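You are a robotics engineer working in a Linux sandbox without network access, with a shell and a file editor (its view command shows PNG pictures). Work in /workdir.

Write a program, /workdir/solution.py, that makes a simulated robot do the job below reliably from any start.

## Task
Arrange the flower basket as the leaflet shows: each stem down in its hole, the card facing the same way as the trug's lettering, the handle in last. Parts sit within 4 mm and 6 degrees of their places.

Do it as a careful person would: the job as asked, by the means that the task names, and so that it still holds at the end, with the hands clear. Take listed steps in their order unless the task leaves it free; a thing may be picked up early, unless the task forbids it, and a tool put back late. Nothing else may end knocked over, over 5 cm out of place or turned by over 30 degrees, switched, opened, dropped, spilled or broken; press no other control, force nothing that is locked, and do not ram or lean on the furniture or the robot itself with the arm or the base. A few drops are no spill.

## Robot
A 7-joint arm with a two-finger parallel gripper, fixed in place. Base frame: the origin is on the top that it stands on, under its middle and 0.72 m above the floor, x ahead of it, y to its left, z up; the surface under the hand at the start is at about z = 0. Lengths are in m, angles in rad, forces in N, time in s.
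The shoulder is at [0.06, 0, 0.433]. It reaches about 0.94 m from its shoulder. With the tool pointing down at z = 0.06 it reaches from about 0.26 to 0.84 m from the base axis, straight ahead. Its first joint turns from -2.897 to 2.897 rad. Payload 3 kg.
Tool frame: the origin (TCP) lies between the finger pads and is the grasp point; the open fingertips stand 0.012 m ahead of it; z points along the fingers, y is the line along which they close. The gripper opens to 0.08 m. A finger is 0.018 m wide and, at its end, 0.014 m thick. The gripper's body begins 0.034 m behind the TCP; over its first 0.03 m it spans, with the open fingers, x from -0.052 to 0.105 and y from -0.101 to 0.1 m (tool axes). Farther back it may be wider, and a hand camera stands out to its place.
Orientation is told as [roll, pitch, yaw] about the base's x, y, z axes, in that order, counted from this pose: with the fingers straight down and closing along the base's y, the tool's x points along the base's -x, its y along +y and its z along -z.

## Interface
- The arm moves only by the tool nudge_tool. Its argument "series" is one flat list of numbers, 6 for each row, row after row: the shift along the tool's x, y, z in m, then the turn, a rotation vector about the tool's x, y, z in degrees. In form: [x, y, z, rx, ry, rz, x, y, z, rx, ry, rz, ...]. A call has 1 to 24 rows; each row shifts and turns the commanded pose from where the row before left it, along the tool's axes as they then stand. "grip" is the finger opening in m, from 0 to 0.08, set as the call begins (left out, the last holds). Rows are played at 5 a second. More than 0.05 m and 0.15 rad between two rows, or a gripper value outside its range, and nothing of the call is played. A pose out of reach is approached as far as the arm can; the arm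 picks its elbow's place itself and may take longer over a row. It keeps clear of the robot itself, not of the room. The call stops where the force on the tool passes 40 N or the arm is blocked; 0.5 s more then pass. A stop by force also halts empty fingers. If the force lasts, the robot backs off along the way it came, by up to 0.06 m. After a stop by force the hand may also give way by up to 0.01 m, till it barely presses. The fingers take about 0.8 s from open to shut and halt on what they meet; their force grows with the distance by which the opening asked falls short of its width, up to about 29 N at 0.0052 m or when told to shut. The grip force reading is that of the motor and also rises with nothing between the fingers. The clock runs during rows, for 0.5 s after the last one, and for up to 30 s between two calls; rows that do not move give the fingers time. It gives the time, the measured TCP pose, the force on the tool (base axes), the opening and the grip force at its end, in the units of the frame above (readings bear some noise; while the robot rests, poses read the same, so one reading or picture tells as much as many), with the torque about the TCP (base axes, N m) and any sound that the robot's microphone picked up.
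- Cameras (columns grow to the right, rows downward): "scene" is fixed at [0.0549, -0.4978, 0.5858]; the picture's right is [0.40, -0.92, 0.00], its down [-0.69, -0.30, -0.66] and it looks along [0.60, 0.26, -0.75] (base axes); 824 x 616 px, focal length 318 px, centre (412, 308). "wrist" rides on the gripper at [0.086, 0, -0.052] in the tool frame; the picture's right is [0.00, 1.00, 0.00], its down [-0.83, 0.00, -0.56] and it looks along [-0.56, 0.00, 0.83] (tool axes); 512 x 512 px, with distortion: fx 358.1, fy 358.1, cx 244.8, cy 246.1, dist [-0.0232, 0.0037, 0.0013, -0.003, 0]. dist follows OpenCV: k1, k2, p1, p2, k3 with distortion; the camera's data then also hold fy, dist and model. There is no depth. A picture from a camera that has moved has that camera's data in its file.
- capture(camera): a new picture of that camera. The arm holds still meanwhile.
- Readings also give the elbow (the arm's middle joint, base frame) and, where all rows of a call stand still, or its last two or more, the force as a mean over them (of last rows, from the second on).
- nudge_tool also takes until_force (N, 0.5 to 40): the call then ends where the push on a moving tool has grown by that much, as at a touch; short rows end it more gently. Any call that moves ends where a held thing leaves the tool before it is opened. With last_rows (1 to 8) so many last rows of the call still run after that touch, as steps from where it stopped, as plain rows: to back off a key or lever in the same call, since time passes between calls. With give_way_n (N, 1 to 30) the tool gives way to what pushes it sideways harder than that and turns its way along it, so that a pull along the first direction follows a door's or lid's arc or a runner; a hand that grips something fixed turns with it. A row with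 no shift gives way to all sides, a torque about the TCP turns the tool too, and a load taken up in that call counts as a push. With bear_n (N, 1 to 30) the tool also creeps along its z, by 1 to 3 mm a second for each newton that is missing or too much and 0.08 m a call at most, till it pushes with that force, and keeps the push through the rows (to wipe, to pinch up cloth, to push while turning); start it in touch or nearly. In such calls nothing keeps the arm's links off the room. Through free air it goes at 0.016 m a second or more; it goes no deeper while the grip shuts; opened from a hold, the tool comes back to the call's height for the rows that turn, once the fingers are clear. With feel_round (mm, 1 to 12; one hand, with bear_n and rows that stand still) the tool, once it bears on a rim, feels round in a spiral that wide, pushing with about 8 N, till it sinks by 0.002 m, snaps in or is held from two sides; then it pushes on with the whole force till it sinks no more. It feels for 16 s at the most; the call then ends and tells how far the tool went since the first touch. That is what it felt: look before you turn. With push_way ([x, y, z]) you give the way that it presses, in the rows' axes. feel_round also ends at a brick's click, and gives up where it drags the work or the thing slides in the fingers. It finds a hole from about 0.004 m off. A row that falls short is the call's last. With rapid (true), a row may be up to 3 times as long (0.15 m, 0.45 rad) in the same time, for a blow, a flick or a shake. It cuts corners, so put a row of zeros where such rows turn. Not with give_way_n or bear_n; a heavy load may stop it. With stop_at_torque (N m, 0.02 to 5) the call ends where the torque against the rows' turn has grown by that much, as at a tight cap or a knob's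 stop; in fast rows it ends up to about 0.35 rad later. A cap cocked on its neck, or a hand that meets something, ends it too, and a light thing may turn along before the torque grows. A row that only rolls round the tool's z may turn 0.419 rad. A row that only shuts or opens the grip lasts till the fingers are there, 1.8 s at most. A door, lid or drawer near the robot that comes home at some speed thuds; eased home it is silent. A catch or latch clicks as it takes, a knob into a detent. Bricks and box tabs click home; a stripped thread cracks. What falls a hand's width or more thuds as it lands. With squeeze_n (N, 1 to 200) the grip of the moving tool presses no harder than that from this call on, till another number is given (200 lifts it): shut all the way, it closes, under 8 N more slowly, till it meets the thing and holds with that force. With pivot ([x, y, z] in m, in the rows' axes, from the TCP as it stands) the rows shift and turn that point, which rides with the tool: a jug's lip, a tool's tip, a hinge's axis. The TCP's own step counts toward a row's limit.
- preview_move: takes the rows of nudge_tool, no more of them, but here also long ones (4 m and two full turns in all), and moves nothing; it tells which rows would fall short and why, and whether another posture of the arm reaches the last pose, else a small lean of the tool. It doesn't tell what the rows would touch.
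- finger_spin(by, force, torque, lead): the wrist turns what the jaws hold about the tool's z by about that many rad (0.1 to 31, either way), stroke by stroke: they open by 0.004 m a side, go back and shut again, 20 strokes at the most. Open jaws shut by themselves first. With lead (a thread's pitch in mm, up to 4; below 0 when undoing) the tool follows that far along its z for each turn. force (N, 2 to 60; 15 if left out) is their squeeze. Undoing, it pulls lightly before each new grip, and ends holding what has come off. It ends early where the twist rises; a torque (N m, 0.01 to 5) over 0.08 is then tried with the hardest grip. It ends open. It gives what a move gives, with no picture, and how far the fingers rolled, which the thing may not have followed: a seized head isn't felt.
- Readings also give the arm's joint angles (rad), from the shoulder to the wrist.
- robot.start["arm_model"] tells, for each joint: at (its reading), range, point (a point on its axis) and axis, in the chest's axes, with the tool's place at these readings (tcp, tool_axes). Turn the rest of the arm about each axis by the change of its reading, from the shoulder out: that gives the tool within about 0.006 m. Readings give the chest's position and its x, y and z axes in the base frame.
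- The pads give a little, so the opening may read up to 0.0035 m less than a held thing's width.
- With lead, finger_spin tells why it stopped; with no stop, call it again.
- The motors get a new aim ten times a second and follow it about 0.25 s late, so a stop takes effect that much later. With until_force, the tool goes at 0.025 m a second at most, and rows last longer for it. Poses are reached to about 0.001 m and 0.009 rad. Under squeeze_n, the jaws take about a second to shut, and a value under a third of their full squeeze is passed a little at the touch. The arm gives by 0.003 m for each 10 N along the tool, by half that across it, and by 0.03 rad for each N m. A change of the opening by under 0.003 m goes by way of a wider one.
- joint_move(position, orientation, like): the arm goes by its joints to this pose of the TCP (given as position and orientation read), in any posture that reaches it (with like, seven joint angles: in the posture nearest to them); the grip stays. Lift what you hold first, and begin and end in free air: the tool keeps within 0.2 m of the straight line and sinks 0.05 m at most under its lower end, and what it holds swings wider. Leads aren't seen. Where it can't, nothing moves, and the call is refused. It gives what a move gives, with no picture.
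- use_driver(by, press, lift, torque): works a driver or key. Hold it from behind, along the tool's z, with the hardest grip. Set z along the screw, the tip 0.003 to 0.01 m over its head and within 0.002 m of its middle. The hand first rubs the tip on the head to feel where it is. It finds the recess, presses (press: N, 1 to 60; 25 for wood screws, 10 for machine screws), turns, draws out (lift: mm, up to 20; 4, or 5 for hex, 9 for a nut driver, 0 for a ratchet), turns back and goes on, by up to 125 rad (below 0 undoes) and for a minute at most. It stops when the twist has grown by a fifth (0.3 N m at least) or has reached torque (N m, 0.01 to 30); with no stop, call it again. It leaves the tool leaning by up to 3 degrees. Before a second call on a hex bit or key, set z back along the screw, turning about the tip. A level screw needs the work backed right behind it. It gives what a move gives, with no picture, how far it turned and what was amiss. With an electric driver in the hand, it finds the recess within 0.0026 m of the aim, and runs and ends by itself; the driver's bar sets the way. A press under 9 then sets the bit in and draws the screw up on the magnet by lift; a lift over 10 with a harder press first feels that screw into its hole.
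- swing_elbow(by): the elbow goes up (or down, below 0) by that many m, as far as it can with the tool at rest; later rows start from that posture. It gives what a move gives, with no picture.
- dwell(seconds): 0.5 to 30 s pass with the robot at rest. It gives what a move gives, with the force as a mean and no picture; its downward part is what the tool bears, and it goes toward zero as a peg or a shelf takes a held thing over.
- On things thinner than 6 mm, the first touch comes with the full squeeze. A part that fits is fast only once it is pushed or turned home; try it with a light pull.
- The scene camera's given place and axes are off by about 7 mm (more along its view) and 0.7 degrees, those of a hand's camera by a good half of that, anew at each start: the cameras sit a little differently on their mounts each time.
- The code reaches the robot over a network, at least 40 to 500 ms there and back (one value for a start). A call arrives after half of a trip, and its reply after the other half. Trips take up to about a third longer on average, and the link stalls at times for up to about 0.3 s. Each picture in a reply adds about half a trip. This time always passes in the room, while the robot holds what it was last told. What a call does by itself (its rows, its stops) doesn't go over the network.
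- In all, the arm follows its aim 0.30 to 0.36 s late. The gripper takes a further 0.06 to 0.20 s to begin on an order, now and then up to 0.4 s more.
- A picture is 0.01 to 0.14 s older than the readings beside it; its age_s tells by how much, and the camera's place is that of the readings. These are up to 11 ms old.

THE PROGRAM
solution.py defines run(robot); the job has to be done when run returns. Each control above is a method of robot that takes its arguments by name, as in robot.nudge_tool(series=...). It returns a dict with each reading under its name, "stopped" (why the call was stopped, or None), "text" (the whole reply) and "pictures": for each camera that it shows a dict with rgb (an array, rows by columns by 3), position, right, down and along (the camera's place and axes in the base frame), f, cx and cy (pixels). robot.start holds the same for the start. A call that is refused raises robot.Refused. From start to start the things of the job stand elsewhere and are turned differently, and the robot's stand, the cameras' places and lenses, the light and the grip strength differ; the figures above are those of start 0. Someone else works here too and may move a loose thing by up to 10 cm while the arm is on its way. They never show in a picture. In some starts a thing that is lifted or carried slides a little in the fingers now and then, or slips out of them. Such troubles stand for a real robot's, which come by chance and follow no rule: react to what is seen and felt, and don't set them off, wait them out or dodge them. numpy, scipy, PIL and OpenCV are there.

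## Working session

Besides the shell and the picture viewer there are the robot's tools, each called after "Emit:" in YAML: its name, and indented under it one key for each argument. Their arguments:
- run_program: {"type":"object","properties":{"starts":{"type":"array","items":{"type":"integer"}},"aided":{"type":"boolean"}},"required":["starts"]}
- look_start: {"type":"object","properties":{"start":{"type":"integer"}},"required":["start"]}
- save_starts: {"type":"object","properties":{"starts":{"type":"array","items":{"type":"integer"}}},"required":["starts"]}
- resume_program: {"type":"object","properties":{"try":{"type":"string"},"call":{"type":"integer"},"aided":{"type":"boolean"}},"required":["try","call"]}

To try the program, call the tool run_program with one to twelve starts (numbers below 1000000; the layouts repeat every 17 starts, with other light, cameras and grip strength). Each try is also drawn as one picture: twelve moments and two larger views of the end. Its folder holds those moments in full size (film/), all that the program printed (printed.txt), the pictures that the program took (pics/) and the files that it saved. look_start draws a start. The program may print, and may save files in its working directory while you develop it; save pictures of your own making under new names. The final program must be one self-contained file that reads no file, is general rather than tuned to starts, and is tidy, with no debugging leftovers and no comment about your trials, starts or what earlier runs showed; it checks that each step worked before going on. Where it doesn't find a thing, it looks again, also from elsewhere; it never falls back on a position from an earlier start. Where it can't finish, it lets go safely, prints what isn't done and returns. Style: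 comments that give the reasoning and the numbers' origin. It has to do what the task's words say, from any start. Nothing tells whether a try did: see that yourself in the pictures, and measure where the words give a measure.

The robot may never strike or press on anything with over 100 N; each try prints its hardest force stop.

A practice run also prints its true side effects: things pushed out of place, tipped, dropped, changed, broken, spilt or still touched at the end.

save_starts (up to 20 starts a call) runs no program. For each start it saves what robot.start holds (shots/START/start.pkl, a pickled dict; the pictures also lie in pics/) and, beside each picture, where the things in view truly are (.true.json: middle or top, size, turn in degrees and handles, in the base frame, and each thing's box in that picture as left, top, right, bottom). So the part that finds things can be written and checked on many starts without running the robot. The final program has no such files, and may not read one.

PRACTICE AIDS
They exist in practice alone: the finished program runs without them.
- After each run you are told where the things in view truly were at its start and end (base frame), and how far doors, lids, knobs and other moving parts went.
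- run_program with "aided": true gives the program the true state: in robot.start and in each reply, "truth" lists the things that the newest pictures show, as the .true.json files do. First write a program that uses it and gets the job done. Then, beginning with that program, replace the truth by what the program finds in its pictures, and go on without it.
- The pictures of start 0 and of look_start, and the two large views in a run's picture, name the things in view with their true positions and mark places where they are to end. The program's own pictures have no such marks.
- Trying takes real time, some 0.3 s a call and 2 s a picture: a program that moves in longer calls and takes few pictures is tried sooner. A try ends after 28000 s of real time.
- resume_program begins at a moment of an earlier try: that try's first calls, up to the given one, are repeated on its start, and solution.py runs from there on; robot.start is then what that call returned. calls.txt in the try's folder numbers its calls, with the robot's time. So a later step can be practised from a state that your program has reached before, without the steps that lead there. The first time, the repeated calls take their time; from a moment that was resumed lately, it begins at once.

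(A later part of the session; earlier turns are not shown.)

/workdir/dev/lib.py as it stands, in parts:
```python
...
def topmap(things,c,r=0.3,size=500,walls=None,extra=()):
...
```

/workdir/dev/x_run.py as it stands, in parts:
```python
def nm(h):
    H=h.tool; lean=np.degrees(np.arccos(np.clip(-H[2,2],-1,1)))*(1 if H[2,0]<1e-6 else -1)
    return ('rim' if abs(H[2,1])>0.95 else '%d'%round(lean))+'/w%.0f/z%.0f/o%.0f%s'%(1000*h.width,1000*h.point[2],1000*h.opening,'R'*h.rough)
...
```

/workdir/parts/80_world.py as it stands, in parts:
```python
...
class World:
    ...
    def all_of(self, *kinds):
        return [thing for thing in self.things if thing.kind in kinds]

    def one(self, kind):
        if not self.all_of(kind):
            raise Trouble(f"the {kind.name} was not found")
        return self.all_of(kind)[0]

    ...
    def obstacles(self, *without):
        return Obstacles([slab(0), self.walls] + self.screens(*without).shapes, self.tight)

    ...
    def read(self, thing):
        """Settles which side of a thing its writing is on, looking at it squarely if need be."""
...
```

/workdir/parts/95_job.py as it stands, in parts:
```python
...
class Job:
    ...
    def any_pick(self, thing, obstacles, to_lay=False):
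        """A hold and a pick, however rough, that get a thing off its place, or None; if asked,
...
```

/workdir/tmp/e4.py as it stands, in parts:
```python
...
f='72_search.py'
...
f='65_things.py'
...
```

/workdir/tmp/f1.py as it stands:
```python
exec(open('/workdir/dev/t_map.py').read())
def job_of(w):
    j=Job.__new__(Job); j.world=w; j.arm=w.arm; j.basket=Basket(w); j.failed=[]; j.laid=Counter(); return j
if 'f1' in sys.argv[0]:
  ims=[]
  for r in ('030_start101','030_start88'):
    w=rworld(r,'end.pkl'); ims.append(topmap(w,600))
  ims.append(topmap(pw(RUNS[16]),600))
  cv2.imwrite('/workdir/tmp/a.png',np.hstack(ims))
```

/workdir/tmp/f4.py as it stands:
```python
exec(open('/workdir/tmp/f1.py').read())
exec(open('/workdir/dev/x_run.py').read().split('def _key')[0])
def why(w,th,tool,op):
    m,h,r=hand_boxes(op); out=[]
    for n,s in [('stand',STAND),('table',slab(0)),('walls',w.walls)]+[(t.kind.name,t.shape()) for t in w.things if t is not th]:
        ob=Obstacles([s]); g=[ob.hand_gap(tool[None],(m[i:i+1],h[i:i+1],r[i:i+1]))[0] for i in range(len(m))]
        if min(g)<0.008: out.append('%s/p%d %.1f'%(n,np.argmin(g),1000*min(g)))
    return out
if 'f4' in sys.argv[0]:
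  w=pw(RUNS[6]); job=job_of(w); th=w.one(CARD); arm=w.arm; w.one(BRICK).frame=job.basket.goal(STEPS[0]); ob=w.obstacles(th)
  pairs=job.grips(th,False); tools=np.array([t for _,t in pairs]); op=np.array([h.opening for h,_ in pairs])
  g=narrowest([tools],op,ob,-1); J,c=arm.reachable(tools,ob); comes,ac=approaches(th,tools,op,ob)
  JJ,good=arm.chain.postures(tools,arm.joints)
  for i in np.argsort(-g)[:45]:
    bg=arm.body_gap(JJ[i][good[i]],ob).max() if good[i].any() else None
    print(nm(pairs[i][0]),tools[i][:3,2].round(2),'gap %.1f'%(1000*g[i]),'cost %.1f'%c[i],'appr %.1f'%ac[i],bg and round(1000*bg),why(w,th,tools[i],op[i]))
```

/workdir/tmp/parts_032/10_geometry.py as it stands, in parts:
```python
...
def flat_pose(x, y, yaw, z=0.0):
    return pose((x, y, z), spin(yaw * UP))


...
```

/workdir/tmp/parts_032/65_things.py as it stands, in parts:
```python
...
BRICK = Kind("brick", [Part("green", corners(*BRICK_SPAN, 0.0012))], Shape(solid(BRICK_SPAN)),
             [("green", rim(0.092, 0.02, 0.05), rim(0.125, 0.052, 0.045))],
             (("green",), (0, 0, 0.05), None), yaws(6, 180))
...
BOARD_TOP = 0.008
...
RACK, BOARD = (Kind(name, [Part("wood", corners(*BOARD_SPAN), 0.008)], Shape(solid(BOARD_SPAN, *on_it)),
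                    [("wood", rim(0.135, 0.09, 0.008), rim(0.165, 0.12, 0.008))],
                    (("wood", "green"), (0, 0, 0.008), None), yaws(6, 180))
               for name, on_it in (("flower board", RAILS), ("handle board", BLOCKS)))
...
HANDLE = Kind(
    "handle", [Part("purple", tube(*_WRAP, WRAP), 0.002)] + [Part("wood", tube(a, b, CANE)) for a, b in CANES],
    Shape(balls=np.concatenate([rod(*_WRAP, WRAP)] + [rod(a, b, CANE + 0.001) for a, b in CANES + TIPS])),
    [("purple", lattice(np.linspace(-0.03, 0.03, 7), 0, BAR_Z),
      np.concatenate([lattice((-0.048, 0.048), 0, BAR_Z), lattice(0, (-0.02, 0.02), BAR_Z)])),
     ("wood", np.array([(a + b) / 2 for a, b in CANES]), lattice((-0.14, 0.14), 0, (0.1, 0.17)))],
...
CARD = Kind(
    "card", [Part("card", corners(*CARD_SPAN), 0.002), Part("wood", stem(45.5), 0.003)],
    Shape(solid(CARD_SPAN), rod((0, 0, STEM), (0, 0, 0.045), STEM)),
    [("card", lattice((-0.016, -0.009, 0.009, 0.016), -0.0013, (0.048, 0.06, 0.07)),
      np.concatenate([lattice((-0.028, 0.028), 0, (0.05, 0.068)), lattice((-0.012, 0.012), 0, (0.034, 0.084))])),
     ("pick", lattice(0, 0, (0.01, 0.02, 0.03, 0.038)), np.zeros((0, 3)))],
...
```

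```bash
cd /workdir; export OMP_NUM_THREADS=1; cat > tmp/g1.py <<'E'
exec(open('/workdir/tmp/f4.py').read())
import time
w=pw(RUNS[9]); job=job_of(w); b=w.one(BRICK); print(b, w.one(CARD), w.one(HANDLE), w.one(BOARD))
im0=topmap(w,600,r=0.45)
b.frame=flat_pose(0.19,-0.242,np.radians(32),BOARD_TOP)
cv2.imwrite('/workdir/tmp/a.png',np.hstack([im0,topmap(w,600,r=0.45)]))
for tight in (False,True):
  w.tight=tight
  for wo in ([],[CARD],[HANDLE],[CARD,HANDLE]):
    t=time.time(); f=job.any_pick(b,w.obstacles(b,*w.all_of(*wo)))
    print(tight,[k.name for k in wo], f and (nm(f[0]),f[1].cost), round(time.time()-t,1))
  for k in (CARD,HANDLE):
    th=w.one(k); f=job.any_pick(th,w.obstacles(th),to_lay=True); print(' pick',k.name,f and (nm(f[0]),f[1].cost))
E
python3 -W ignore tmp/g1.py
```

```text
Thing(kind=Kind(name='brick', parts=[Part(colour='green', points=array([[-0.1   , -0.0258,  0.0012],
       [-0.1   , -0.0258,  0.0568],
       [-0.1   ,  0.0258,  0.0012],
       [-0.1   ,  0.0258,  0.0568],
       [ 0.1   , -0.0258,  0.0012],
       [ 0.1   , -0.0258,  0.0568],
       [ 0.1   ,  0.0258,  0.0012],
       [ 0.1   ,  0.0258,  0.0568],
       [-0.0988, -0.027 ,  0.0012],
       [-0.0988, -0.027 ,  0.0568],
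       [-0.0988,  0.027 ,  0.0012],
       [-0.0988,  0.027 ,  0.0568],
       [ 0.0988, -0.027 ,  0.0012],
       [ 0.0988, -0.027 ,  0.0568],
       [ 0.0988,  0.027 ,  0.0012],
       [ 0.0988,  0.027 ,  0.0568],
       [-0.0988, -0.0258,  0.    ],
       [-0.0988, -0.0258,  0.058 ],
       [-0.0988,  0.0258,  0.    ],
       [-0.0988,  0.0258,  0.058 ],
       [ 0.0988, -0.0258,  0.    ],
       [ 0.0988, -0.0258,  0.058 ],
       [ 0.0988,  0.0258,  0.    ],
       [ 0.0988,  0.0258,  0.058 ]]), spacing=0.004, trust=1.0)], shape=Shape(boxes=[(array([[1.   , 0.   , 0.   , 0.   ],
       [0.   , 1.   , 0.   , 0.   ],
       [0.   , 0.   , 1.   , 0.029],
       [0.   , 0.   , 0.   , 1.   ]]), array([0.1  , 0.027, 0.029]))], balls=array([], shape=(0, 4), dtype=float64)), marks=[('green', array([[-0.0782, -0.02  ,  0.05  ],
       [-0.0782,  0.02  ,  0.05  ],
       [-0.0391, -0.02  ,  0.05  ],
       [-0.0391,  0.02  ,  0.05  ],
       [ 0.    , -0.02  ,  0.05  ],
       [ 0.    ,  0.02  ,  0.05  ],
       [ 0.0391, -0.02  ,  0.05  ],
       [ 0.0391,  0.02  ,  0.05  ],
       [ 0.0782, -0.02  ,  0.05  ],
       [ 0.0782,  0.02  ,  0.05  ],
       [-0.092 , -0.014 ,  0.05  ],
       [-0.092 ,  0.    ,  0.05  ],
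       [-0.092 ,  0.014 ,  0.05  ],
       [ 0.092 , -0.014 ,  0.05  ],
       [ 0.092 ,  0.    ,  0.05  ],
       [ 0.092 ,  0.014 ,  0.05  ]]), array([[-0.1062, -0.052 ,  0.045 ],
       [-0.1062,  0.052 ,  0.045 ],
       [-0.0531, -0.052 ,  0.045 ],
       [-0.0531,  0.052 ,  0.045 ],
       [ 0.    , -0.052 ,  0.045 ],
       [ 0.    ,  0.052 ,  0.045 ],
       [ 0.0531, -0.052 ,  0.045 ],
       [ 0.0531,  0.052 ,  0.045 ],
       [ 0.1062, -0.052 ,  0.045 ],
       [ 0.1062,  0.052 ,  0.045 ],
       [-0.125 , -0.0364,  0.045 ],
       [-0.125 ,  0.    ,  0.045 ],
       [-0.125 ,  0.0364,  0.045 ],
       [ 0.125 , -0.0364,  0.045 ],
       [ 0.125 ,  0.    ,  0.045 ],
       [ 0.125 ,  0.0364,  0.045 ]]))], anchor=(('green',), (0, 0, 0.05), None), turns=array([[[ 1.    ,  0.    ,  0.    ],
        [ 0.    ,  1.    ,  0.    ],
        [ 0.    ,  0.    ,  1.    ]],

       [[ 0.9945, -0.1045,  0.    ],
        [ 0.1045,  0.9945,  0.    ],
        [ 0.    ,  0.    ,  1.    ]],

       [[ 0.9781, -0.2079,  0.    ],
        [ 0.2079,  0.9781,  0.    ],
        [ 0.    ,  0.    ,  1.    ]],

       [[ 0.9511, -0.309 ,  0.    ],
        [ 0.309 ,  0.9511,  0.    ],
        [ 0.    ,  0.    ,  1.    ]],

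       [[ 0.9135, -0.4067,  0.    ],
        [ 0.4067,  0.9135,  0.    ],
        [ 0.    ,  0.    ,  1.    ]],

       [[ 0.866 , -0.5   ,  0.    ],
        [ 0.5   ,  0.866 ,  0.    ],
        [ 0.    ,  0.    ,  1.    ]],

       [[ 0.809 , -0.5878,  0.    ],
        [ 0.5878,  0.809 ,  0.    ],
        [ 0.    ,  0.    ,  1.    ]],

       [[ 0.7431, -0.6691,  0.    ],
        [ 0.6691,  0.7431,  0.    ],
        [ 0.    ,  0.    ,  1.    ]],

       [[ 0.6691, -0.7431,  0.    ],
        [ 0.7431,  0.6691,  0.    ],
        [ 0.    ,  0.    ,  1.    ]],

       [[ 0.5878, -0.809 ,  0.    ],
        [ 0.809 ,  0.5878,  0.    ],
        [ 0.    ,  0.    ,  1.    ]],

       [[ 0.5   , -0.866 ,  0.    ],
        [ 0.866 ,  0.5   ,  0.    ],
        [ 0.    ,  0.    ,  1.    ]],

       [[ 0.4067, -0.9135,  0.    ],
        [ 0.9135,  0.4067,  0.    ],
        [ 0.    ,  0.    ,  1.    ]],

       [[ 0.309 , -0.9511,  0.    ],
        [ 0.9511,  0.309 ,  0.    ],
        [ 0.    ,  0.    ,  1.    ]],

       [[ 0.2079, -0.9781,  0.    ],
        [ 0.9781,  0.2079,  0.    ],
        [ 0.    ,  0.    ,  1.    ]],

       [[ 0.1045, -0.9945,  0.    ],
        [ 0.9945,  0.1045,  0.    ],
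        [ 0.    ,  0.    ,  1.    ]],

       [[ 0.    , -1.    ,  0.    ],
        [ 1.    ,  0.    ,  0.    ],
        [ 0.    ,  0.    ,  1.    ]],

       [[-0.1045, -0.9945,  0.    ],
        [ 0.9945, -0.1045,  0.    ],
        [ 0.    ,  0.    ,  1.    ]],

       [[-0.2079, -0.9781,  0.    ],
        [ 0.9781, -0.2079,  0.    ],
        [ 0.    ,  0.    ,  1.    ]],

       [[-0.309 , -0.9511,  0.    ],
        [ 0.9511, -0.309 ,  0.    ],
        [ 0.    ,  0.    ,  1.    ]],

       [[-0.4067, -0.9135,  0.    ],
        [ 0.9135, -0.4067,  0.    ],
        [ 0.    ,  0.    ,  1.    ]],

       [[-0.5   , -0.866 ,  0.    ],
        [ 0.866 , -0.5   ,  0.    ],
        [ 0.    ,  0.    ,  1.    ]],

       [[-0.5878, -0.809 ,  0.    ],
        [ 0.809 , -0.5878,  0.    ],
        [ 0.    ,  0.    ,  1.    ]],

       [[-0.6691, -0.7431,  0.    ],
        [ 0.7431, -0.6691,  0.    ],
        [ 0.    ,  0.    ,  1.    ]],

       [[-0.7431, -0.6691,  0.    ],
        [ 0.6691, -0.7431,  0.    ],
        [ 0.    ,  0.    ,  1.    ]],

       [[-0.809 , -0.5878,  0.    ],
        [ 0.5878, -0.809 ,  0.    ],
        [ 0.    ,  0.    ,  1.    ]],

       [[-0.866 , -0.5   ,  0.    ],
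        [ 0.5   , -0.866 ,  0.    ],
        [ 0.    ,  0.    ,  1.    ]],

       [[-0.9135, -0.4067,  0.    ],
        [ 0.4067, -0.9135,  0.    ],
        [ 0.    ,  0.    ,  1.    ]],

       [[-0.9511, -0.309 ,  0.    ],
        [ 0.309 , -0.9511,  0.    ],
        [ 0.    ,  0.    ,  1.    ]],

       [[-0.9781, -0.2079,  0.    ],
        [ 0.2079, -0.9781,  0.    ],
        [ 0.    ,  0.    ,  1.    ]],

       [[-0.9945, -0.1045,  0.    ],
        [ 0.1045, -0.9945,  0.    ],
        [ 0.    ,  0.    ,  1.    ]]]), end_on=(1, 0, 0), writing=(), drum=None), frame=array([[ 0.8425, -0.5388, -0.    ,  0.1391],
       [ 0.5388,  0.8425, -0.    , -0.2451],
       [ 0.    , -0.    ,  1.    ,  0.008 ],
       [ 0.    ,  0.    ,  0.    ,  1.    ]])) Thing(kind=Kind(name='card', parts=[Part(colour='card', points=array([[-0.02  , -0.0026,  0.0455],
       [-0.02  , -0.0026,  0.074 ],
       [-0.02  ,  0.    ,  0.0455],
       [-0.02  ,  0.    ,  0.074 ],
       [ 0.02  , -0.0026,  0.0455],
       [ 0.02  , -0.0026,  0.074 ],
       [ 0.02  ,  0.    ,  0.0455],
       [ 0.02  ,  0.    ,  0.074 ]]), spacing=0.002, trust=1.0), Part(colour='wood', points=array([[ 0.001 ,  0.    ,  0.0004],
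       [ 0.0009,  0.0005,  0.0004],
       [ 0.0005,  0.0009,  0.0004],
       [ 0.    ,  0.001 ,  0.0004],
       [-0.0005,  0.0009,  0.0004],
       [-0.0009,  0.0005,  0.0004],
       [-0.001 ,  0.    ,  0.0004],
       [-0.0009, -0.0005,  0.0004],
       [-0.0005, -0.0009,  0.0004],
       [-0.    , -0.001 ,  0.0004],
       [ 0.0005, -0.0009,  0.0004],
       [ 0.0009, -0.0005,  0.0004],
       [ 0.0019,  0.    ,  0.002 ],
       [ 0.0017,  0.001 ,  0.002 ],
       [ 0.001 ,  0.0017,  0.002 ],
       [ 0.    ,  0.0019,  0.002 ],
       [-0.001 ,  0.0017,  0.002 ],
       [-0.0017,  0.001 ,  0.002 ],
       [-0.0019,  0.    ,  0.002 ],
       [-0.0017, -0.001 ,  0.002 ],
       [-0.001 , -0.0017,  0.002 ],
       [-0.    , -0.0019,  0.002 ],
       [ 0.001 , -0.0017,  0.002 ],
       [ 0.0017, -0.001 ,  0.002 ],
       [ 0.0019,  0.    ,  0.0455],
       [ 0.0017,  0.001 ,  0.0455],
       [ 0.001 ,  0.0017,  0.0455],
       [ 0.    ,  0.0019,  0.0455],
       [-0.001 ,  0.0017,  0.0455],
       [-0.0017,  0.001 ,  0.0455],
       [-0.0019,  0.    ,  0.0455],
       [-0.0017, -0.001 ,  0.0455],
       [-0.001 , -0.0017,  0.0455],
       [-0.    , -0.0019,  0.0455],
       [ 0.001 , -0.0017,  0.0455],
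       [ 0.0017, -0.001 ,  0.0455]]), spacing=0.003, trust=1.0)], shape=Shape(boxes=[(array([[ 1.    ,  0.    ,  0.    ,  0.    ],
       [ 0.    ,  1.    ,  0.    , -0.0013],
       [ 0.    ,  0.    ,  1.    ,  0.0597],
       [ 0.    ,  0.    ,  0.    ,  1.    ]]), array([0.02  , 0.0013, 0.0142]))], balls=array([[0.    , 0.    , 0.002 , 0.002 ],
       [0.    , 0.    , 0.004 , 0.002 ],
       [0.    , 0.    , 0.0059, 0.002 ],
       [0.    , 0.    , 0.0079, 0.002 ],
       [0.    , 0.    , 0.0098, 0.002 ],
       [0.    , 0.    , 0.0118, 0.002 ],
       [0.    , 0.    , 0.0137, 0.002 ],
       [0.    , 0.    , 0.0157, 0.002 ],
       [0.    , 0.    , 0.0176, 0.002 ],
       [0.    , 0.    , 0.0196, 0.002 ],
       [0.    , 0.    , 0.0215, 0.002 ],
       [0.    , 0.    , 0.0235, 0.002 ],
       [0.    , 0.    , 0.0255, 0.002 ],
       [0.    , 0.    , 0.0274, 0.002 ],
       [0.    , 0.    , 0.0294, 0.002 ],
       [0.    , 0.    , 0.0313, 0.002 ],
       [0.    , 0.    , 0.0333, 0.002 ],
       [0.    , 0.    , 0.0352, 0.002 ],
       [0.    , 0.    , 0.0372, 0.002 ],
       [0.    , 0.    , 0.0391, 0.002 ],
       [0.    , 0.    , 0.0411, 0.002 ],
       [0.    , 0.    , 0.043 , 0.002 ],
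       [0.    , 0.    , 0.045 , 0.002 ]])), marks=[('card', array([[-0.016 , -0.0013,  0.048 ],
       [-0.016 , -0.0013,  0.06  ],
       [-0.016 , -0.0013,  0.07  ],
       [-0.009 , -0.0013,  0.048 ],
       [-0.009 , -0.0013,  0.06  ],
       [-0.009 , -0.0013,  0.07  ],
       [ 0.009 , -0.0013,  0.048 ],
       [ 0.009 , -0.0013,  0.06  ],
       [ 0.009 , -0.0013,  0.07  ],
       [ 0.016 , -0.0013,  0.048 ],
       [ 0.016 , -0.0013,  0.06  ],
       [ 0.016 , -0.0013,  0.07  ]]), array([[-0.028,  0.   ,  0.05 ],
       [-0.028,  0.   ,  0.068],
       [ 0.028,  0.   ,  0.05 ],
       [ 0.028,  0.   ,  0.068],
       [-0.012,  0.   ,  0.034],
       [-0.012,  0.   ,  0.084],
       [ 0.012,  0.   ,  0.034],
       [ 0.012,  0.   ,  0.084]])), ('pick', array([[0.   , 0.   , 0.01 ],
       [0.   , 0.   , 0.02 ],
       [0.   , 0.   , 0.03 ],
       [0.   , 0.   , 0.038]]), array([], shape=(0, 3), dtype=float64))], anchor=(('card',), (0, 0, 0.06), 0.017), turns=array([[[ 1.    ,  0.    ,  0.    ],
        [ 0.    ,  1.    ,  0.    ],
        [ 0.    ,  0.    ,  1.    ]],

       [[ 0.9945, -0.1045,  0.    ],
        [ 0.1045,  0.9945,  0.    ],
        [ 0.    ,  0.    ,  1.    ]],

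       [[ 0.9781, -0.2079,  0.    ],
        [ 0.2079,  0.9781,  0.    ],
        [ 0.    ,  0.    ,  1.    ]],

       ...,

       [[ 0.9511, -0.2855, -0.1183],
        [-0.309 , -0.8787, -0.364 ],
        [ 0.    ,  0.3827, -0.9239]],

       [[ 0.9781, -0.1921, -0.0796],
        [-0.2079, -0.9037, -0.3743],
        [ 0.    ,  0.3827, -0.9239]],

       [[ 0.9945, -0.0966, -0.04  ],
        [-0.1045, -0.9188, -0.3806],
        [ 0.    ,  0.3827, -0.9239]]], shape=(450, 3, 3)), end_on=(1.5, 0, 2), writing=array([[-0.012 , -0.0013,  0.052 ],
       [-0.012 , -0.0013,  0.055 ],
       [-0.012 , -0.0013,  0.062 ],
       [-0.012 , -0.0013,  0.065 ],
       [-0.012 , -0.0013,  0.068 ],
       [-0.01  , -0.0013,  0.052 ],
       [-0.01  , -0.0013,  0.055 ],
       [-0.01  , -0.0013,  0.062 ],
       [-0.01  , -0.0013,  0.065 ],
       [-0.01  , -0.0013,  0.068 ],
       [-0.008 , -0.0013,  0.052 ],
       [-0.008 , -0.0013,  0.055 ],
       [-0.008 , -0.0013,  0.062 ],
       [-0.008 , -0.0013,  0.065 ],
       [-0.008 , -0.0013,  0.068 ],
       [-0.006 , -0.0013,  0.052 ],
       [-0.006 , -0.0013,  0.055 ],
       [-0.006 , -0.0013,  0.062 ],
       [-0.006 , -0.0013,  0.065 ],
       [-0.006 , -0.0013,  0.068 ],
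       [-0.004 , -0.0013,  0.052 ],
       [-0.004 , -0.0013,  0.055 ],
       [-0.004 , -0.0013,  0.062 ],
       [-0.004 , -0.0013,  0.065 ],
       [-0.004 , -0.0013,  0.068 ],
       [-0.002 , -0.0013,  0.052 ],
       [-0.002 , -0.0013,  0.055 ],
       [-0.002 , -0.0013,  0.062 ],
       [-0.002 , -0.0013,  0.065 ],
       [-0.002 , -0.0013,  0.068 ],
       [ 0.    , -0.0013,  0.052 ],
       [ 0.    , -0.0013,  0.055 ],
       [ 0.    , -0.0013,  0.062 ],
       [ 0.    , -0.0013,  0.065 ],
       [ 0.    , -0.0013,  0.068 ],
       [ 0.002 , -0.0013,  0.052 ],
       [ 0.002 , -0.0013,  0.055 ],
       [ 0.002 , -0.0013,  0.062 ],
       [ 0.002 , -0.0013,  0.065 ],
       [ 0.002 , -0.0013,  0.068 ],
       [ 0.004 , -0.0013,  0.052 ],
       [ 0.004 , -0.0013,  0.055 ],
       [ 0.004 , -0.0013,  0.062 ],
       [ 0.004 , -0.0013,  0.065 ],
       [ 0.004 , -0.0013,  0.068 ],
       [ 0.006 , -0.0013,  0.052 ],
       [ 0.006 , -0.0013,  0.055 ],
       [ 0.006 , -0.0013,  0.062 ],
       [ 0.006 , -0.0013,  0.065 ],
       [ 0.006 , -0.0013,  0.068 ],
       [ 0.008 , -0.0013,  0.052 ],
       [ 0.008 , -0.0013,  0.055 ],
       [ 0.008 , -0.0013,  0.062 ],
       [ 0.008 , -0.0013,  0.065 ],
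       [ 0.008 , -0.0013,  0.068 ],
       [ 0.01  , -0.0013,  0.052 ],
       [ 0.01  , -0.0013,  0.055 ],
       [ 0.01  , -0.0013,  0.062 ],
       [ 0.01  , -0.0013,  0.065 ],
       [ 0.01  , -0.0013,  0.068 ],
       [ 0.012 , -0.0013,  0.052 ],
       [ 0.012 , -0.0013,  0.055 ],
       [ 0.012 , -0.0013,  0.062 ],
       [ 0.012 , -0.0013,  0.065 ],
       [ 0.012 , -0.0013,  0.068 ]]), drum=None), frame=array([[-0.8355,  0.5495, -0.005 ,  0.2137],
       [-0.5496, -0.8354,  0.0109, -0.2754],
       [ 0.0018,  0.0119,  0.9999,  0.008 ],
       [ 0.    ,  0.    ,  0.    ,  1.    ]])) Thing(kind=Kind(name='handle', parts=[Part(colour='purple', points=array([[-0.035 ,  0.0072,  0.195 ],
       [-0.035 ,  0.0062,  0.1986],
       [-0.035 ,  0.0036,  0.2012],
       [-0.035 ,  0.    ,  0.2022],
       [-0.035 , -0.0036,  0.2012],
       [-0.035 , -0.0062,  0.1986],
       [-0.035 , -0.0072,  0.195 ],
       [-0.035 , -0.0062,  0.1914],
       [-0.035 , -0.0036,  0.1888],
       [-0.035 , -0.    ,  0.1878],
       [-0.035 ,  0.0036,  0.1888],
       [-0.035 ,  0.0062,  0.1914],
       [ 0.035 ,  0.0072,  0.195 ],
       [ 0.035 ,  0.0062,  0.1986],
       [ 0.035 ,  0.0036,  0.2012],
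       [ 0.035 ,  0.    ,  0.2022],
       [ 0.035 , -0.0036,  0.2012],
       [ 0.035 , -0.0062,  0.1986],
       [ 0.035 , -0.0072,  0.195 ],
       [ 0.035 , -0.0062,  0.1914],
       [ 0.035 , -0.0036,  0.1888],
       [ 0.035 , -0.    ,  0.1878],
       [ 0.035 ,  0.0036,  0.1888],
       [ 0.035 ,  0.0062,  0.1914]]), spacing=0.002, trust=1.0), Part(colour='wood', points=array([[-0.113 ,  0.005 ,  0.028 ],
       [-0.1155,  0.0043,  0.028 ],
       [-0.1173,  0.0025,  0.028 ],
       [-0.118 ,  0.    ,  0.028 ],
       [-0.1173, -0.0025,  0.028 ],
       [-0.1155, -0.0043,  0.028 ],
       [-0.113 , -0.005 ,  0.028 ],
       [-0.1105, -0.0043,  0.028 ],
       [-0.1087, -0.0025,  0.028 ],
       [-0.108 , -0.    ,  0.028 ],
       [-0.1087,  0.0025,  0.028 ],
       [-0.1105,  0.0043,  0.028 ],
       [-0.113 ,  0.005 ,  0.08  ],
       [-0.1155,  0.0043,  0.08  ],
       [-0.1173,  0.0025,  0.08  ],
       [-0.118 ,  0.    ,  0.08  ],
       [-0.1173, -0.0025,  0.08  ],
       [-0.1155, -0.0043,  0.08  ],
       [-0.113 , -0.005 ,  0.08  ],
       [-0.1105, -0.0043,  0.08  ],
       [-0.1087, -0.0025,  0.08  ],
       [-0.108 , -0.    ,  0.08  ],
       [-0.1087,  0.0025,  0.08  ],
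< truncated lines 403-776 >
... 0.1975],
       [ 0.053 ,  0.005 ,  0.195 ],
       [ 0.053 ,  0.0043,  0.1925],
       [ 0.053 ,  0.0025,  0.1907],
       [ 0.053 ,  0.    ,  0.19  ],
       [ 0.053 , -0.0025,  0.1907],
       [ 0.053 , -0.0043,  0.1925],
       [ 0.035 , -0.005 ,  0.195 ],
       [ 0.035 , -0.0043,  0.1975],
       [ 0.035 , -0.0025,  0.1993],
       [ 0.035 , -0.    ,  0.2   ],
       [ 0.035 ,  0.0025,  0.1993],
       [ 0.035 ,  0.0043,  0.1975],
       [ 0.035 ,  0.005 ,  0.195 ],
       [ 0.035 ,  0.0043,  0.1925],
       [ 0.035 ,  0.0025,  0.1907],
       [ 0.035 ,  0.    ,  0.19  ],
       [ 0.035 , -0.0025,  0.1907],
       [ 0.035 , -0.0043,  0.1925]]), spacing=0.004, trust=1.0)], shape=Shape(boxes=(), balls=array([[-0.035 ,  0.    ,  0.195 ,  0.0072],
       [-0.028 ,  0.    ,  0.195 ,  0.0072],
       [-0.021 ,  0.    ,  0.195 ,  0.0072],
       [-0.014 ,  0.    ,  0.195 ,  0.0072],
       [-0.007 ,  0.    ,  0.195 ,  0.0072],
       [ 0.    ,  0.    ,  0.195 ,  0.0072],
       [ 0.007 ,  0.    ,  0.195 ,  0.0072],
       [ 0.014 ,  0.    ,  0.195 ,  0.0072],
       [ 0.021 ,  0.    ,  0.195 ,  0.0072],
       [ 0.028 ,  0.    ,  0.195 ,  0.0072],
       [ 0.035 ,  0.    ,  0.195 ,  0.0072],
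       [-0.113 ,  0.    ,  0.028 ,  0.006 ],
       [-0.113 ,  0.    ,  0.0338,  0.006 ],
       [-0.113 ,  0.    ,  0.0396,  0.006 ],
       [-0.113 ,  0.    ,  0.0453,  0.006 ],
       [-0.113 ,  0.    ,  0.0511,  0.006 ],
       [-0.113 ,  0.    ,  0.0569,  0.006 ],
       [-0.113 ,  0.    ,  0.0627,  0.006 ],
       [-0.113 ,  0.    ,  0.0684,  0.006 ],
       [-0.113 ,  0.    ,  0.0742,  0.006 ],
       [-0.113 ,  0.    ,  0.08  ,  0.006 ],
       [-0.113 ,  0.    ,  0.08  ,  0.006 ],
       [-0.113 ,  0.    ,  0.0855,  0.006 ],
       [-0.113 ,  0.    ,  0.091 ,  0.006 ],
       [-0.113 ,  0.    ,  0.0965,  0.006 ],
       [-0.113 ,  0.    ,  0.102 ,  0.006 ],
       [-0.113 ,  0.    ,  0.1075,  0.006 ],
       [-0.113 ,  0.    ,  0.113 ,  0.006 ],
       [-0.113 ,  0.    ,  0.1185,  0.006 ],
       [-0.113 ,  0.    ,  0.124 ,  0.006 ],
       [-0.113 ,  0.    ,  0.1295,  0.006 ],
       [-0.113 ,  0.    ,  0.135 ,  0.006 ],
       [-0.113 ,  0.    ,  0.135 ,  0.006 ],
       [-0.1123,  0.    ,  0.1402,  0.006 ],
       [-0.1116,  0.    ,  0.1454,  0.006 ],
       [-0.111 ,  0.    ,  0.1505,  0.006 ],
       [-0.111 ,  0.    ,  0.1505,  0.006 ],
       [-0.109 ,  0.    ,  0.1554,  0.006 ],
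       [-0.107 ,  0.    ,  0.1602,  0.006 ],
       [-0.105 ,  0.    ,  0.165 ,  0.006 ],
       [-0.105 ,  0.    ,  0.165 ,  0.006 ],
       [-0.1018,  0.    ,  0.1691,  0.006 ],
       [-0.0986,  0.    ,  0.1733,  0.006 ],
       [-0.0954,  0.    ,  0.1774,  0.006 ],
       [-0.0954,  0.    ,  0.1774,  0.006 ],
       [-0.0913,  0.    ,  0.1806,  0.006 ],
       [-0.0871,  0.    ,  0.1838,  0.006 ],
       [-0.083 ,  0.    ,  0.187 ,  0.006 ],
       [-0.083 ,  0.    ,  0.187 ,  0.006 ],
       [-0.0782,  0.    ,  0.189 ,  0.006 ],
       [-0.0734,  0.    ,  0.191 ,  0.006 ],
       [-0.0685,  0.    ,  0.193 ,  0.006 ],
       [-0.0685,  0.    ,  0.193 ,  0.006 ],
       [-0.0634,  0.    ,  0.1936,  0.006 ],
       [-0.0582,  0.    ,  0.1943,  0.006 ],
       [-0.053 ,  0.    ,  0.195 ,  0.006 ],
       [-0.053 ,  0.    ,  0.195 ,  0.006 ],
       [-0.0485,  0.    ,  0.195 ,  0.006 ],
       [-0.044 ,  0.    ,  0.195 ,  0.006 ],
       [-0.0395,  0.    ,  0.195 ,  0.006 ],
       [-0.035 ,  0.    ,  0.195 ,  0.006 ],
       [ 0.113 ,  0.    ,  0.028 ,  0.006 ],
       [ 0.113 ,  0.    ,  0.0338,  0.006 ],
       [ 0.113 ,  0.    ,  0.0396,  0.006 ],
       [ 0.113 ,  0.    ,  0.0453,  0.006 ],
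       [ 0.113 ,  0.    ,  0.0511,  0.006 ],
       [ 0.113 ,  0.    ,  0.0569,  0.006 ],
       [ 0.113 ,  0.    ,  0.0627,  0.006 ],
       [ 0.113 ,  0.    ,  0.0684,  0.006 ],
       [ 0.113 ,  0.    ,  0.0742,  0.006 ],
       [ 0.113 ,  0.    ,  0.08  ,  0.006 ],
       [ 0.113 ,  0.    ,  0.08  ,  0.006 ],
       [ 0.113 ,  0.    ,  0.0855,  0.006 ],
       [ 0.113 ,  0.    ,  0.091 ,  0.006 ],
       [ 0.113 ,  0.    ,  0.0965,  0.006 ],
       [ 0.113 ,  0.    ,  0.102 ,  0.006 ],
       [ 0.113 ,  0.    ,  0.1075,  0.006 ],
       [ 0.113 ,  0.    ,  0.113 ,  0.006 ],
       [ 0.113 ,  0.    ,  0.1185,  0.006 ],
       [ 0.113 ,  0.    ,  0.124 ,  0.006 ],
       [ 0.113 ,  0.    ,  0.1295,  0.006 ],
       [ 0.113 ,  0.    ,  0.135 ,  0.006 ],
       [ 0.113 ,  0.    ,  0.135 ,  0.006 ],
       [ 0.1123,  0.    ,  0.1402,  0.006 ],
       [ 0.1116,  0.    ,  0.1454,  0.006 ],
       [ 0.111 ,  0.    ,  0.1505,  0.006 ],
       [ 0.111 ,  0.    ,  0.1505,  0.006 ],
       [ 0.109 ,  0.    ,  0.1554,  0.006 ],
       [ 0.107 ,  0.    ,  0.1602,  0.006 ],
       [ 0.105 ,  0.    ,  0.165 ,  0.006 ],
       [ 0.105 ,  0.    ,  0.165 ,  0.006 ],
       [ 0.1018,  0.    ,  0.1691,  0.006 ],
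       [ 0.0986,  0.    ,  0.1733,  0.006 ],
       [ 0.0954,  0.    ,  0.1774,  0.006 ],
       [ 0.0954,  0.    ,  0.1774,  0.006 ],
       [ 0.0913,  0.    ,  0.1806,  0.006 ],
       [ 0.0871,  0.    ,  0.1838,  0.006 ],
       [ 0.083 ,  0.    ,  0.187 ,  0.006 ],
       [ 0.083 ,  0.    ,  0.187 ,  0.006 ],
       [ 0.0782,  0.    ,  0.189 ,  0.006 ],
       [ 0.0734,  0.    ,  0.191 ,  0.006 ],
       [ 0.0685,  0.    ,  0.193 ,  0.006 ],
       [ 0.0685,  0.    ,  0.193 ,  0.006 ],
       [ 0.0634,  0.    ,  0.1936,  0.006 ],
       [ 0.0582,  0.    ,  0.1943,  0.006 ],
       [ 0.053 ,  0.    ,  0.195 ,  0.006 ],
       [ 0.053 ,  0.    ,  0.195 ,  0.006 ],
       [ 0.0485,  0.    ,  0.195 ,  0.006 ],
       [ 0.044 ,  0.    ,  0.195 ,  0.006 ],
       [ 0.0395,  0.    ,  0.195 ,  0.006 ],
       [ 0.035 ,  0.    ,  0.195 ,  0.006 ],
       [-0.113 ,  0.    ,  0.    ,  0.006 ],
       [-0.113 ,  0.    ,  0.0056,  0.006 ],
       [-0.113 ,  0.    ,  0.0112,  0.006 ],
       [-0.113 ,  0.    ,  0.0168,  0.006 ],
       [-0.113 ,  0.    ,  0.0224,  0.006 ],
       [-0.113 ,  0.    ,  0.028 ,  0.006 ],
       [ 0.113 ,  0.    ,  0.    ,  0.006 ],
       [ 0.113 ,  0.    ,  0.0056,  0.006 ],
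       [ 0.113 ,  0.    ,  0.0112,  0.006 ],
       [ 0.113 ,  0.    ,  0.0168,  0.006 ],
       [ 0.113 ,  0.    ,  0.0224,  0.006 ],
       [ 0.113 ,  0.    ,  0.028 ,  0.006 ]])), marks=[('purple', array([[-0.03 ,  0.   ,  0.195],
       [-0.02 ,  0.   ,  0.195],
       [-0.01 ,  0.   ,  0.195],
       [ 0.   ,  0.   ,  0.195],
       [ 0.01 ,  0.   ,  0.195],
       [ 0.02 ,  0.   ,  0.195],
       [ 0.03 ,  0.   ,  0.195]]), array([[-0.048,  0.   ,  0.195],
       [ 0.048,  0.   ,  0.195],
       [ 0.   , -0.02 ,  0.195],
       [ 0.   ,  0.02 ,  0.195]])), ('wood', array([[-0.113 ,  0.    ,  0.054 ],
       [-0.113 ,  0.    ,  0.1075],
       [-0.112 ,  0.    ,  0.1428],
       [-0.108 ,  0.    ,  0.1578],
       [-0.1002,  0.    ,  0.1712],
       [-0.0892,  0.    ,  0.1822],
       [-0.0758,  0.    ,  0.19  ],
       [-0.0608,  0.    ,  0.194 ],
       [-0.044 ,  0.    ,  0.195 ],
       [ 0.113 ,  0.    ,  0.054 ],
       [ 0.113 ,  0.    ,  0.1075],
       [ 0.112 ,  0.    ,  0.1428],
       [ 0.108 ,  0.    ,  0.1578],
       [ 0.1002,  0.    ,  0.1712],
       [ 0.0892,  0.    ,  0.1822],
       [ 0.0758,  0.    ,  0.19  ],
       [ 0.0608,  0.    ,  0.194 ],
       [ 0.044 ,  0.    ,  0.195 ]]), array([[-0.14,  0.  ,  0.1 ],
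       [-0.14,  0.  ,  0.17],
       [ 0.14,  0.  ,  0.1 ],
       [ 0.14,  0.  ,  0.17]]))], anchor=(('purple',), (0, 0, 0.195), 0.018), turns=array([[[ 1.    ,  0.    ,  0.    ],
        [ 0.    ,  1.    ,  0.    ],
        [ 0.    ,  0.    ,  1.    ]],

       [[ 0.9986, -0.0523,  0.    ],
        [ 0.0523,  0.9986,  0.    ],
        [ 0.    ,  0.    ,  1.    ]],

       [[ 0.9945, -0.1045,  0.    ],
        [ 0.1045,  0.9945,  0.    ],
        [ 0.    ,  0.    ,  1.    ]],

       ...,

       [[ 0.9877, -0.0599, -0.1445],
        [-0.1564, -0.378 , -0.9125],
        [ 0.    ,  0.9239, -0.3827]],

       [[ 0.9945, -0.04  , -0.0966],
        [-0.1045, -0.3806, -0.9188],
        [ 0.    ,  0.9239, -0.3827]],

       [[ 0.9986, -0.02  , -0.0484],
        [-0.0523, -0.3822, -0.9226],
        [ 0.    ,  0.9239, -0.3827]]], shape=(660, 3, 3)), end_on=(1.5, 0, 1.5), writing=(), drum=None), frame=array([[-0.8402,  0.5423,  0.0019,  0.2392],
       [-0.5423, -0.8402, -0.0026, -0.3147],
       [ 0.0001, -0.0032,  1.    ,  0.008 ],
       [ 0.    ,  0.    ,  0.    ,  1.    ]])) Thing(kind=Kind(name='handle board', parts=[Part(colour='wood', points=array([[-0.145, -0.1  ,  0.   ],
       [-0.145, -0.1  ,  0.008],
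       [-0.145,  0.1  ,  0.   ],
       [-0.145,  0.1  ,  0.008],
       [ 0.145, -0.1  ,  0.   ],
       [ 0.145, -0.1  ,  0.008],
       [ 0.145,  0.1  ,  0.   ],
       [ 0.145,  0.1  ,  0.008]]), spacing=0.008, trust=1.0)], shape=Shape(boxes=[(array([[1.   , 0.   , 0.   , 0.   ],
       [0.   , 1.   , 0.   , 0.   ],
       [0.   , 0.   , 1.   , 0.004],
       [0.   , 0.   , 0.   , 1.   ]]), array([0.145, 0.1  , 0.004])), (array([[ 1.   ,  0.   ,  0.   , -0.113],
       [ 0.   ,  1.   ,  0.   ,  0.07 ],
       [ 0.   ,  0.   ,  1.   ,  0.018],
       [ 0.   ,  0.   ,  0.   ,  1.   ]]), array([0.013, 0.013, 0.018])), (array([[1.   , 0.   , 0.   , 0.113],
       [0.   , 1.   , 0.   , 0.07 ],
       [0.   , 0.   , 1.   , 0.018],
       [0.   , 0.   , 0.   , 1.   ]]), array([0.013, 0.013, 0.018])), (array([[1.   , 0.   , 0.   , 0.   ],
       [0.   , 1.   , 0.   , 0.023],
       [0.   , 0.   , 1.   , 0.018],
       [0.   , 0.   , 0.   , 1.   ]]), array([0.013, 0.013, 0.018]))], balls=array([], shape=(0, 4), dtype=float64)), marks=[('wood', array([[-0.1148, -0.09  ,  0.008 ],
       [-0.1148,  0.09  ,  0.008 ],
       [-0.0574, -0.09  ,  0.008 ],
       [-0.0574,  0.09  ,  0.008 ],
       [ 0.    , -0.09  ,  0.008 ],
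       [ 0.    ,  0.09  ,  0.008 ],
       [ 0.0574, -0.09  ,  0.008 ],
       [ 0.0574,  0.09  ,  0.008 ],
       [ 0.1148, -0.09  ,  0.008 ],
       [ 0.1148,  0.09  ,  0.008 ],
       [-0.135 , -0.063 ,  0.008 ],
       [-0.135 ,  0.    ,  0.008 ],
       [-0.135 ,  0.063 ,  0.008 ],
       [ 0.135 , -0.063 ,  0.008 ],
       [ 0.135 ,  0.    ,  0.008 ],
       [ 0.135 ,  0.063 ,  0.008 ]]), array([[-0.1403, -0.12  ,  0.008 ],
       [-0.1403,  0.12  ,  0.008 ],
       [-0.0701, -0.12  ,  0.008 ],
       [-0.0701,  0.12  ,  0.008 ],
       [ 0.    , -0.12  ,  0.008 ],
       [ 0.    ,  0.12  ,  0.008 ],
       [ 0.0701, -0.12  ,  0.008 ],
       [ 0.0701,  0.12  ,  0.008 ],
       [ 0.1403, -0.12  ,  0.008 ],
       [ 0.1403,  0.12  ,  0.008 ],
       [-0.165 , -0.084 ,  0.008 ],
       [-0.165 ,  0.    ,  0.008 ],
       [-0.165 ,  0.084 ,  0.008 ],
       [ 0.165 , -0.084 ,  0.008 ],
       [ 0.165 ,  0.    ,  0.008 ],
       [ 0.165 ,  0.084 ,  0.008 ]]))], anchor=(('wood', 'green'), (0, 0, 0.008), None), turns=array([[[ 1.    ,  0.    ,  0.    ],
        [ 0.    ,  1.    ,  0.    ],
        [ 0.    ,  0.    ,  1.    ]],

       [[ 0.9945, -0.1045,  0.    ],
        [ 0.1045,  0.9945,  0.    ],
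        [ 0.    ,  0.    ,  1.    ]],

       [[ 0.9781, -0.2079,  0.    ],
        [ 0.2079,  0.9781,  0.    ],
        [ 0.    ,  0.    ,  1.    ]],

       [[ 0.9511, -0.309 ,  0.    ],
        [ 0.309 ,  0.9511,  0.    ],
        [ 0.    ,  0.    ,  1.    ]],

       [[ 0.9135, -0.4067,  0.    ],
        [ 0.4067,  0.9135,  0.    ],
        [ 0.    ,  0.    ,  1.    ]],

       [[ 0.866 , -0.5   ,  0.    ],
        [ 0.5   ,  0.866 ,  0.    ],
        [ 0.    ,  0.    ,  1.    ]],

       [[ 0.809 , -0.5878,  0.    ],
        [ 0.5878,  0.809 ,  0.    ],
        [ 0.    ,  0.    ,  1.    ]],

       [[ 0.7431, -0.6691,  0.    ],
        [ 0.6691,  0.7431,  0.    ],
        [ 0.    ,  0.    ,  1.    ]],

       [[ 0.6691, -0.7431,  0.    ],
        [ 0.7431,  0.6691,  0.    ],
        [ 0.    ,  0.    ,  1.    ]],

       [[ 0.5878, -0.809 ,  0.    ],
        [ 0.809 ,  0.5878,  0.    ],
        [ 0.    ,  0.    ,  1.    ]],

       [[ 0.5   , -0.866 ,  0.    ],
        [ 0.866 ,  0.5   ,  0.    ],
        [ 0.    ,  0.    ,  1.    ]],

       [[ 0.4067, -0.9135,  0.    ],
        [ 0.9135,  0.4067,  0.    ],
        [ 0.    ,  0.    ,  1.    ]],

       [[ 0.309 , -0.9511,  0.    ],
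        [ 0.9511,  0.309 ,  0.    ],
        [ 0.    ,  0.    ,  1.    ]],

       [[ 0.2079, -0.9781,  0.    ],
        [ 0.9781,  0.2079,  0.    ],
        [ 0.    ,  0.    ,  1.    ]],

       [[ 0.1045, -0.9945,  0.    ],
        [ 0.9945,  0.1045,  0.    ],
        [ 0.    ,  0.    ,  1.    ]],

       [[ 0.    , -1.    ,  0.    ],
        [ 1.    ,  0.    ,  0.    ],
        [ 0.    ,  0.    ,  1.    ]],

       [[-0.1045, -0.9945,  0.    ],
        [ 0.9945, -0.1045,  0.    ],
        [ 0.    ,  0.    ,  1.    ]],

       [[-0.2079, -0.9781,  0.    ],
        [ 0.9781, -0.2079,  0.    ],
        [ 0.    ,  0.    ,  1.    ]],

       [[-0.309 , -0.9511,  0.    ],
        [ 0.9511, -0.309 ,  0.    ],
        [ 0.    ,  0.    ,  1.    ]],

       [[-0.4067, -0.9135,  0.    ],
        [ 0.9135, -0.4067,  0.    ],
        [ 0.    ,  0.    ,  1.    ]],

       [[-0.5   , -0.866 ,  0.    ],
        [ 0.866 , -0.5   ,  0.    ],
        [ 0.    ,  0.    ,  1.    ]],

       [[-0.5878, -0.809 ,  0.    ],
        [ 0.809 , -0.5878,  0.    ],
        [ 0.    ,  0.    ,  1.    ]],

       [[-0.6691, -0.7431,  0.    ],
        [ 0.7431, -0.6691,  0.    ],
        [ 0.    ,  0.    ,  1.    ]],

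       [[-0.7431, -0.6691,  0.    ],
        [ 0.6691, -0.7431,  0.    ],
        [ 0.    ,  0.    ,  1.    ]],

       [[-0.809 , -0.5878,  0.    ],
        [ 0.5878, -0.809 ,  0.    ],
        [ 0.    ,  0.    ,  1.    ]],

       [[-0.866 , -0.5   ,  0.    ],
        [ 0.5   , -0.866 ,  0.    ],
        [ 0.    ,  0.    ,  1.    ]],

       [[-0.9135, -0.4067,  0.    ],
        [ 0.4067, -0.9135,  0.    ],
        [ 0.    ,  0.    ,  1.    ]],

       [[-0.9511, -0.309 ,  0.    ],
        [ 0.309 , -0.9511,  0.    ],
        [ 0.    ,  0.    ,  1.    ]],

       [[-0.9781, -0.2079,  0.    ],
        [ 0.2079, -0.9781,  0.    ],
        [ 0.    ,  0.    ,  1.    ]],

       [[-0.9945, -0.1045,  0.    ],
        [ 0.1045, -0.9945,  0.    ],
        [ 0.    ,  0.    ,  1.    ]]]), end_on=(1, 0, 0), writing=(), drum=None), frame=array([[-0.8382,  0.5454,  0.    ,  0.2011],
       [-0.5454, -0.8382,  0.    , -0.256 ],
       [ 0.    ,  0.    ,  1.    , -0.    ],
       [ 0.    ,  0.    ,  0.    ,  1.    ]]))
False [] None 6.0
False ['card'] None 9.0
False ['handle'] ('0/w54/z46/o80R', np.float64(0.8589524774003304)) 0.9
False ['card', 'handle'] ('-24/w54/z54/o80', np.float64(0.46882135195073343)) 0.9
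 pick card None
 pick handle ('rim/w14/z195/o40', np.float64(1.860131447630446))
True [] None 8.4
True ['card'] None 12.2
True ['handle'] ('0/w54/z46/o80R', np.float64(0.8589524774003304)) 1.1
True ['card', 'handle'] ('-12/w54/z54/o80', np.float64(0.3769286944881704)) 1.0
 pick card None
 pick handle ('rim/w14/z195/o40', np.float64(1.860131447630446))
```

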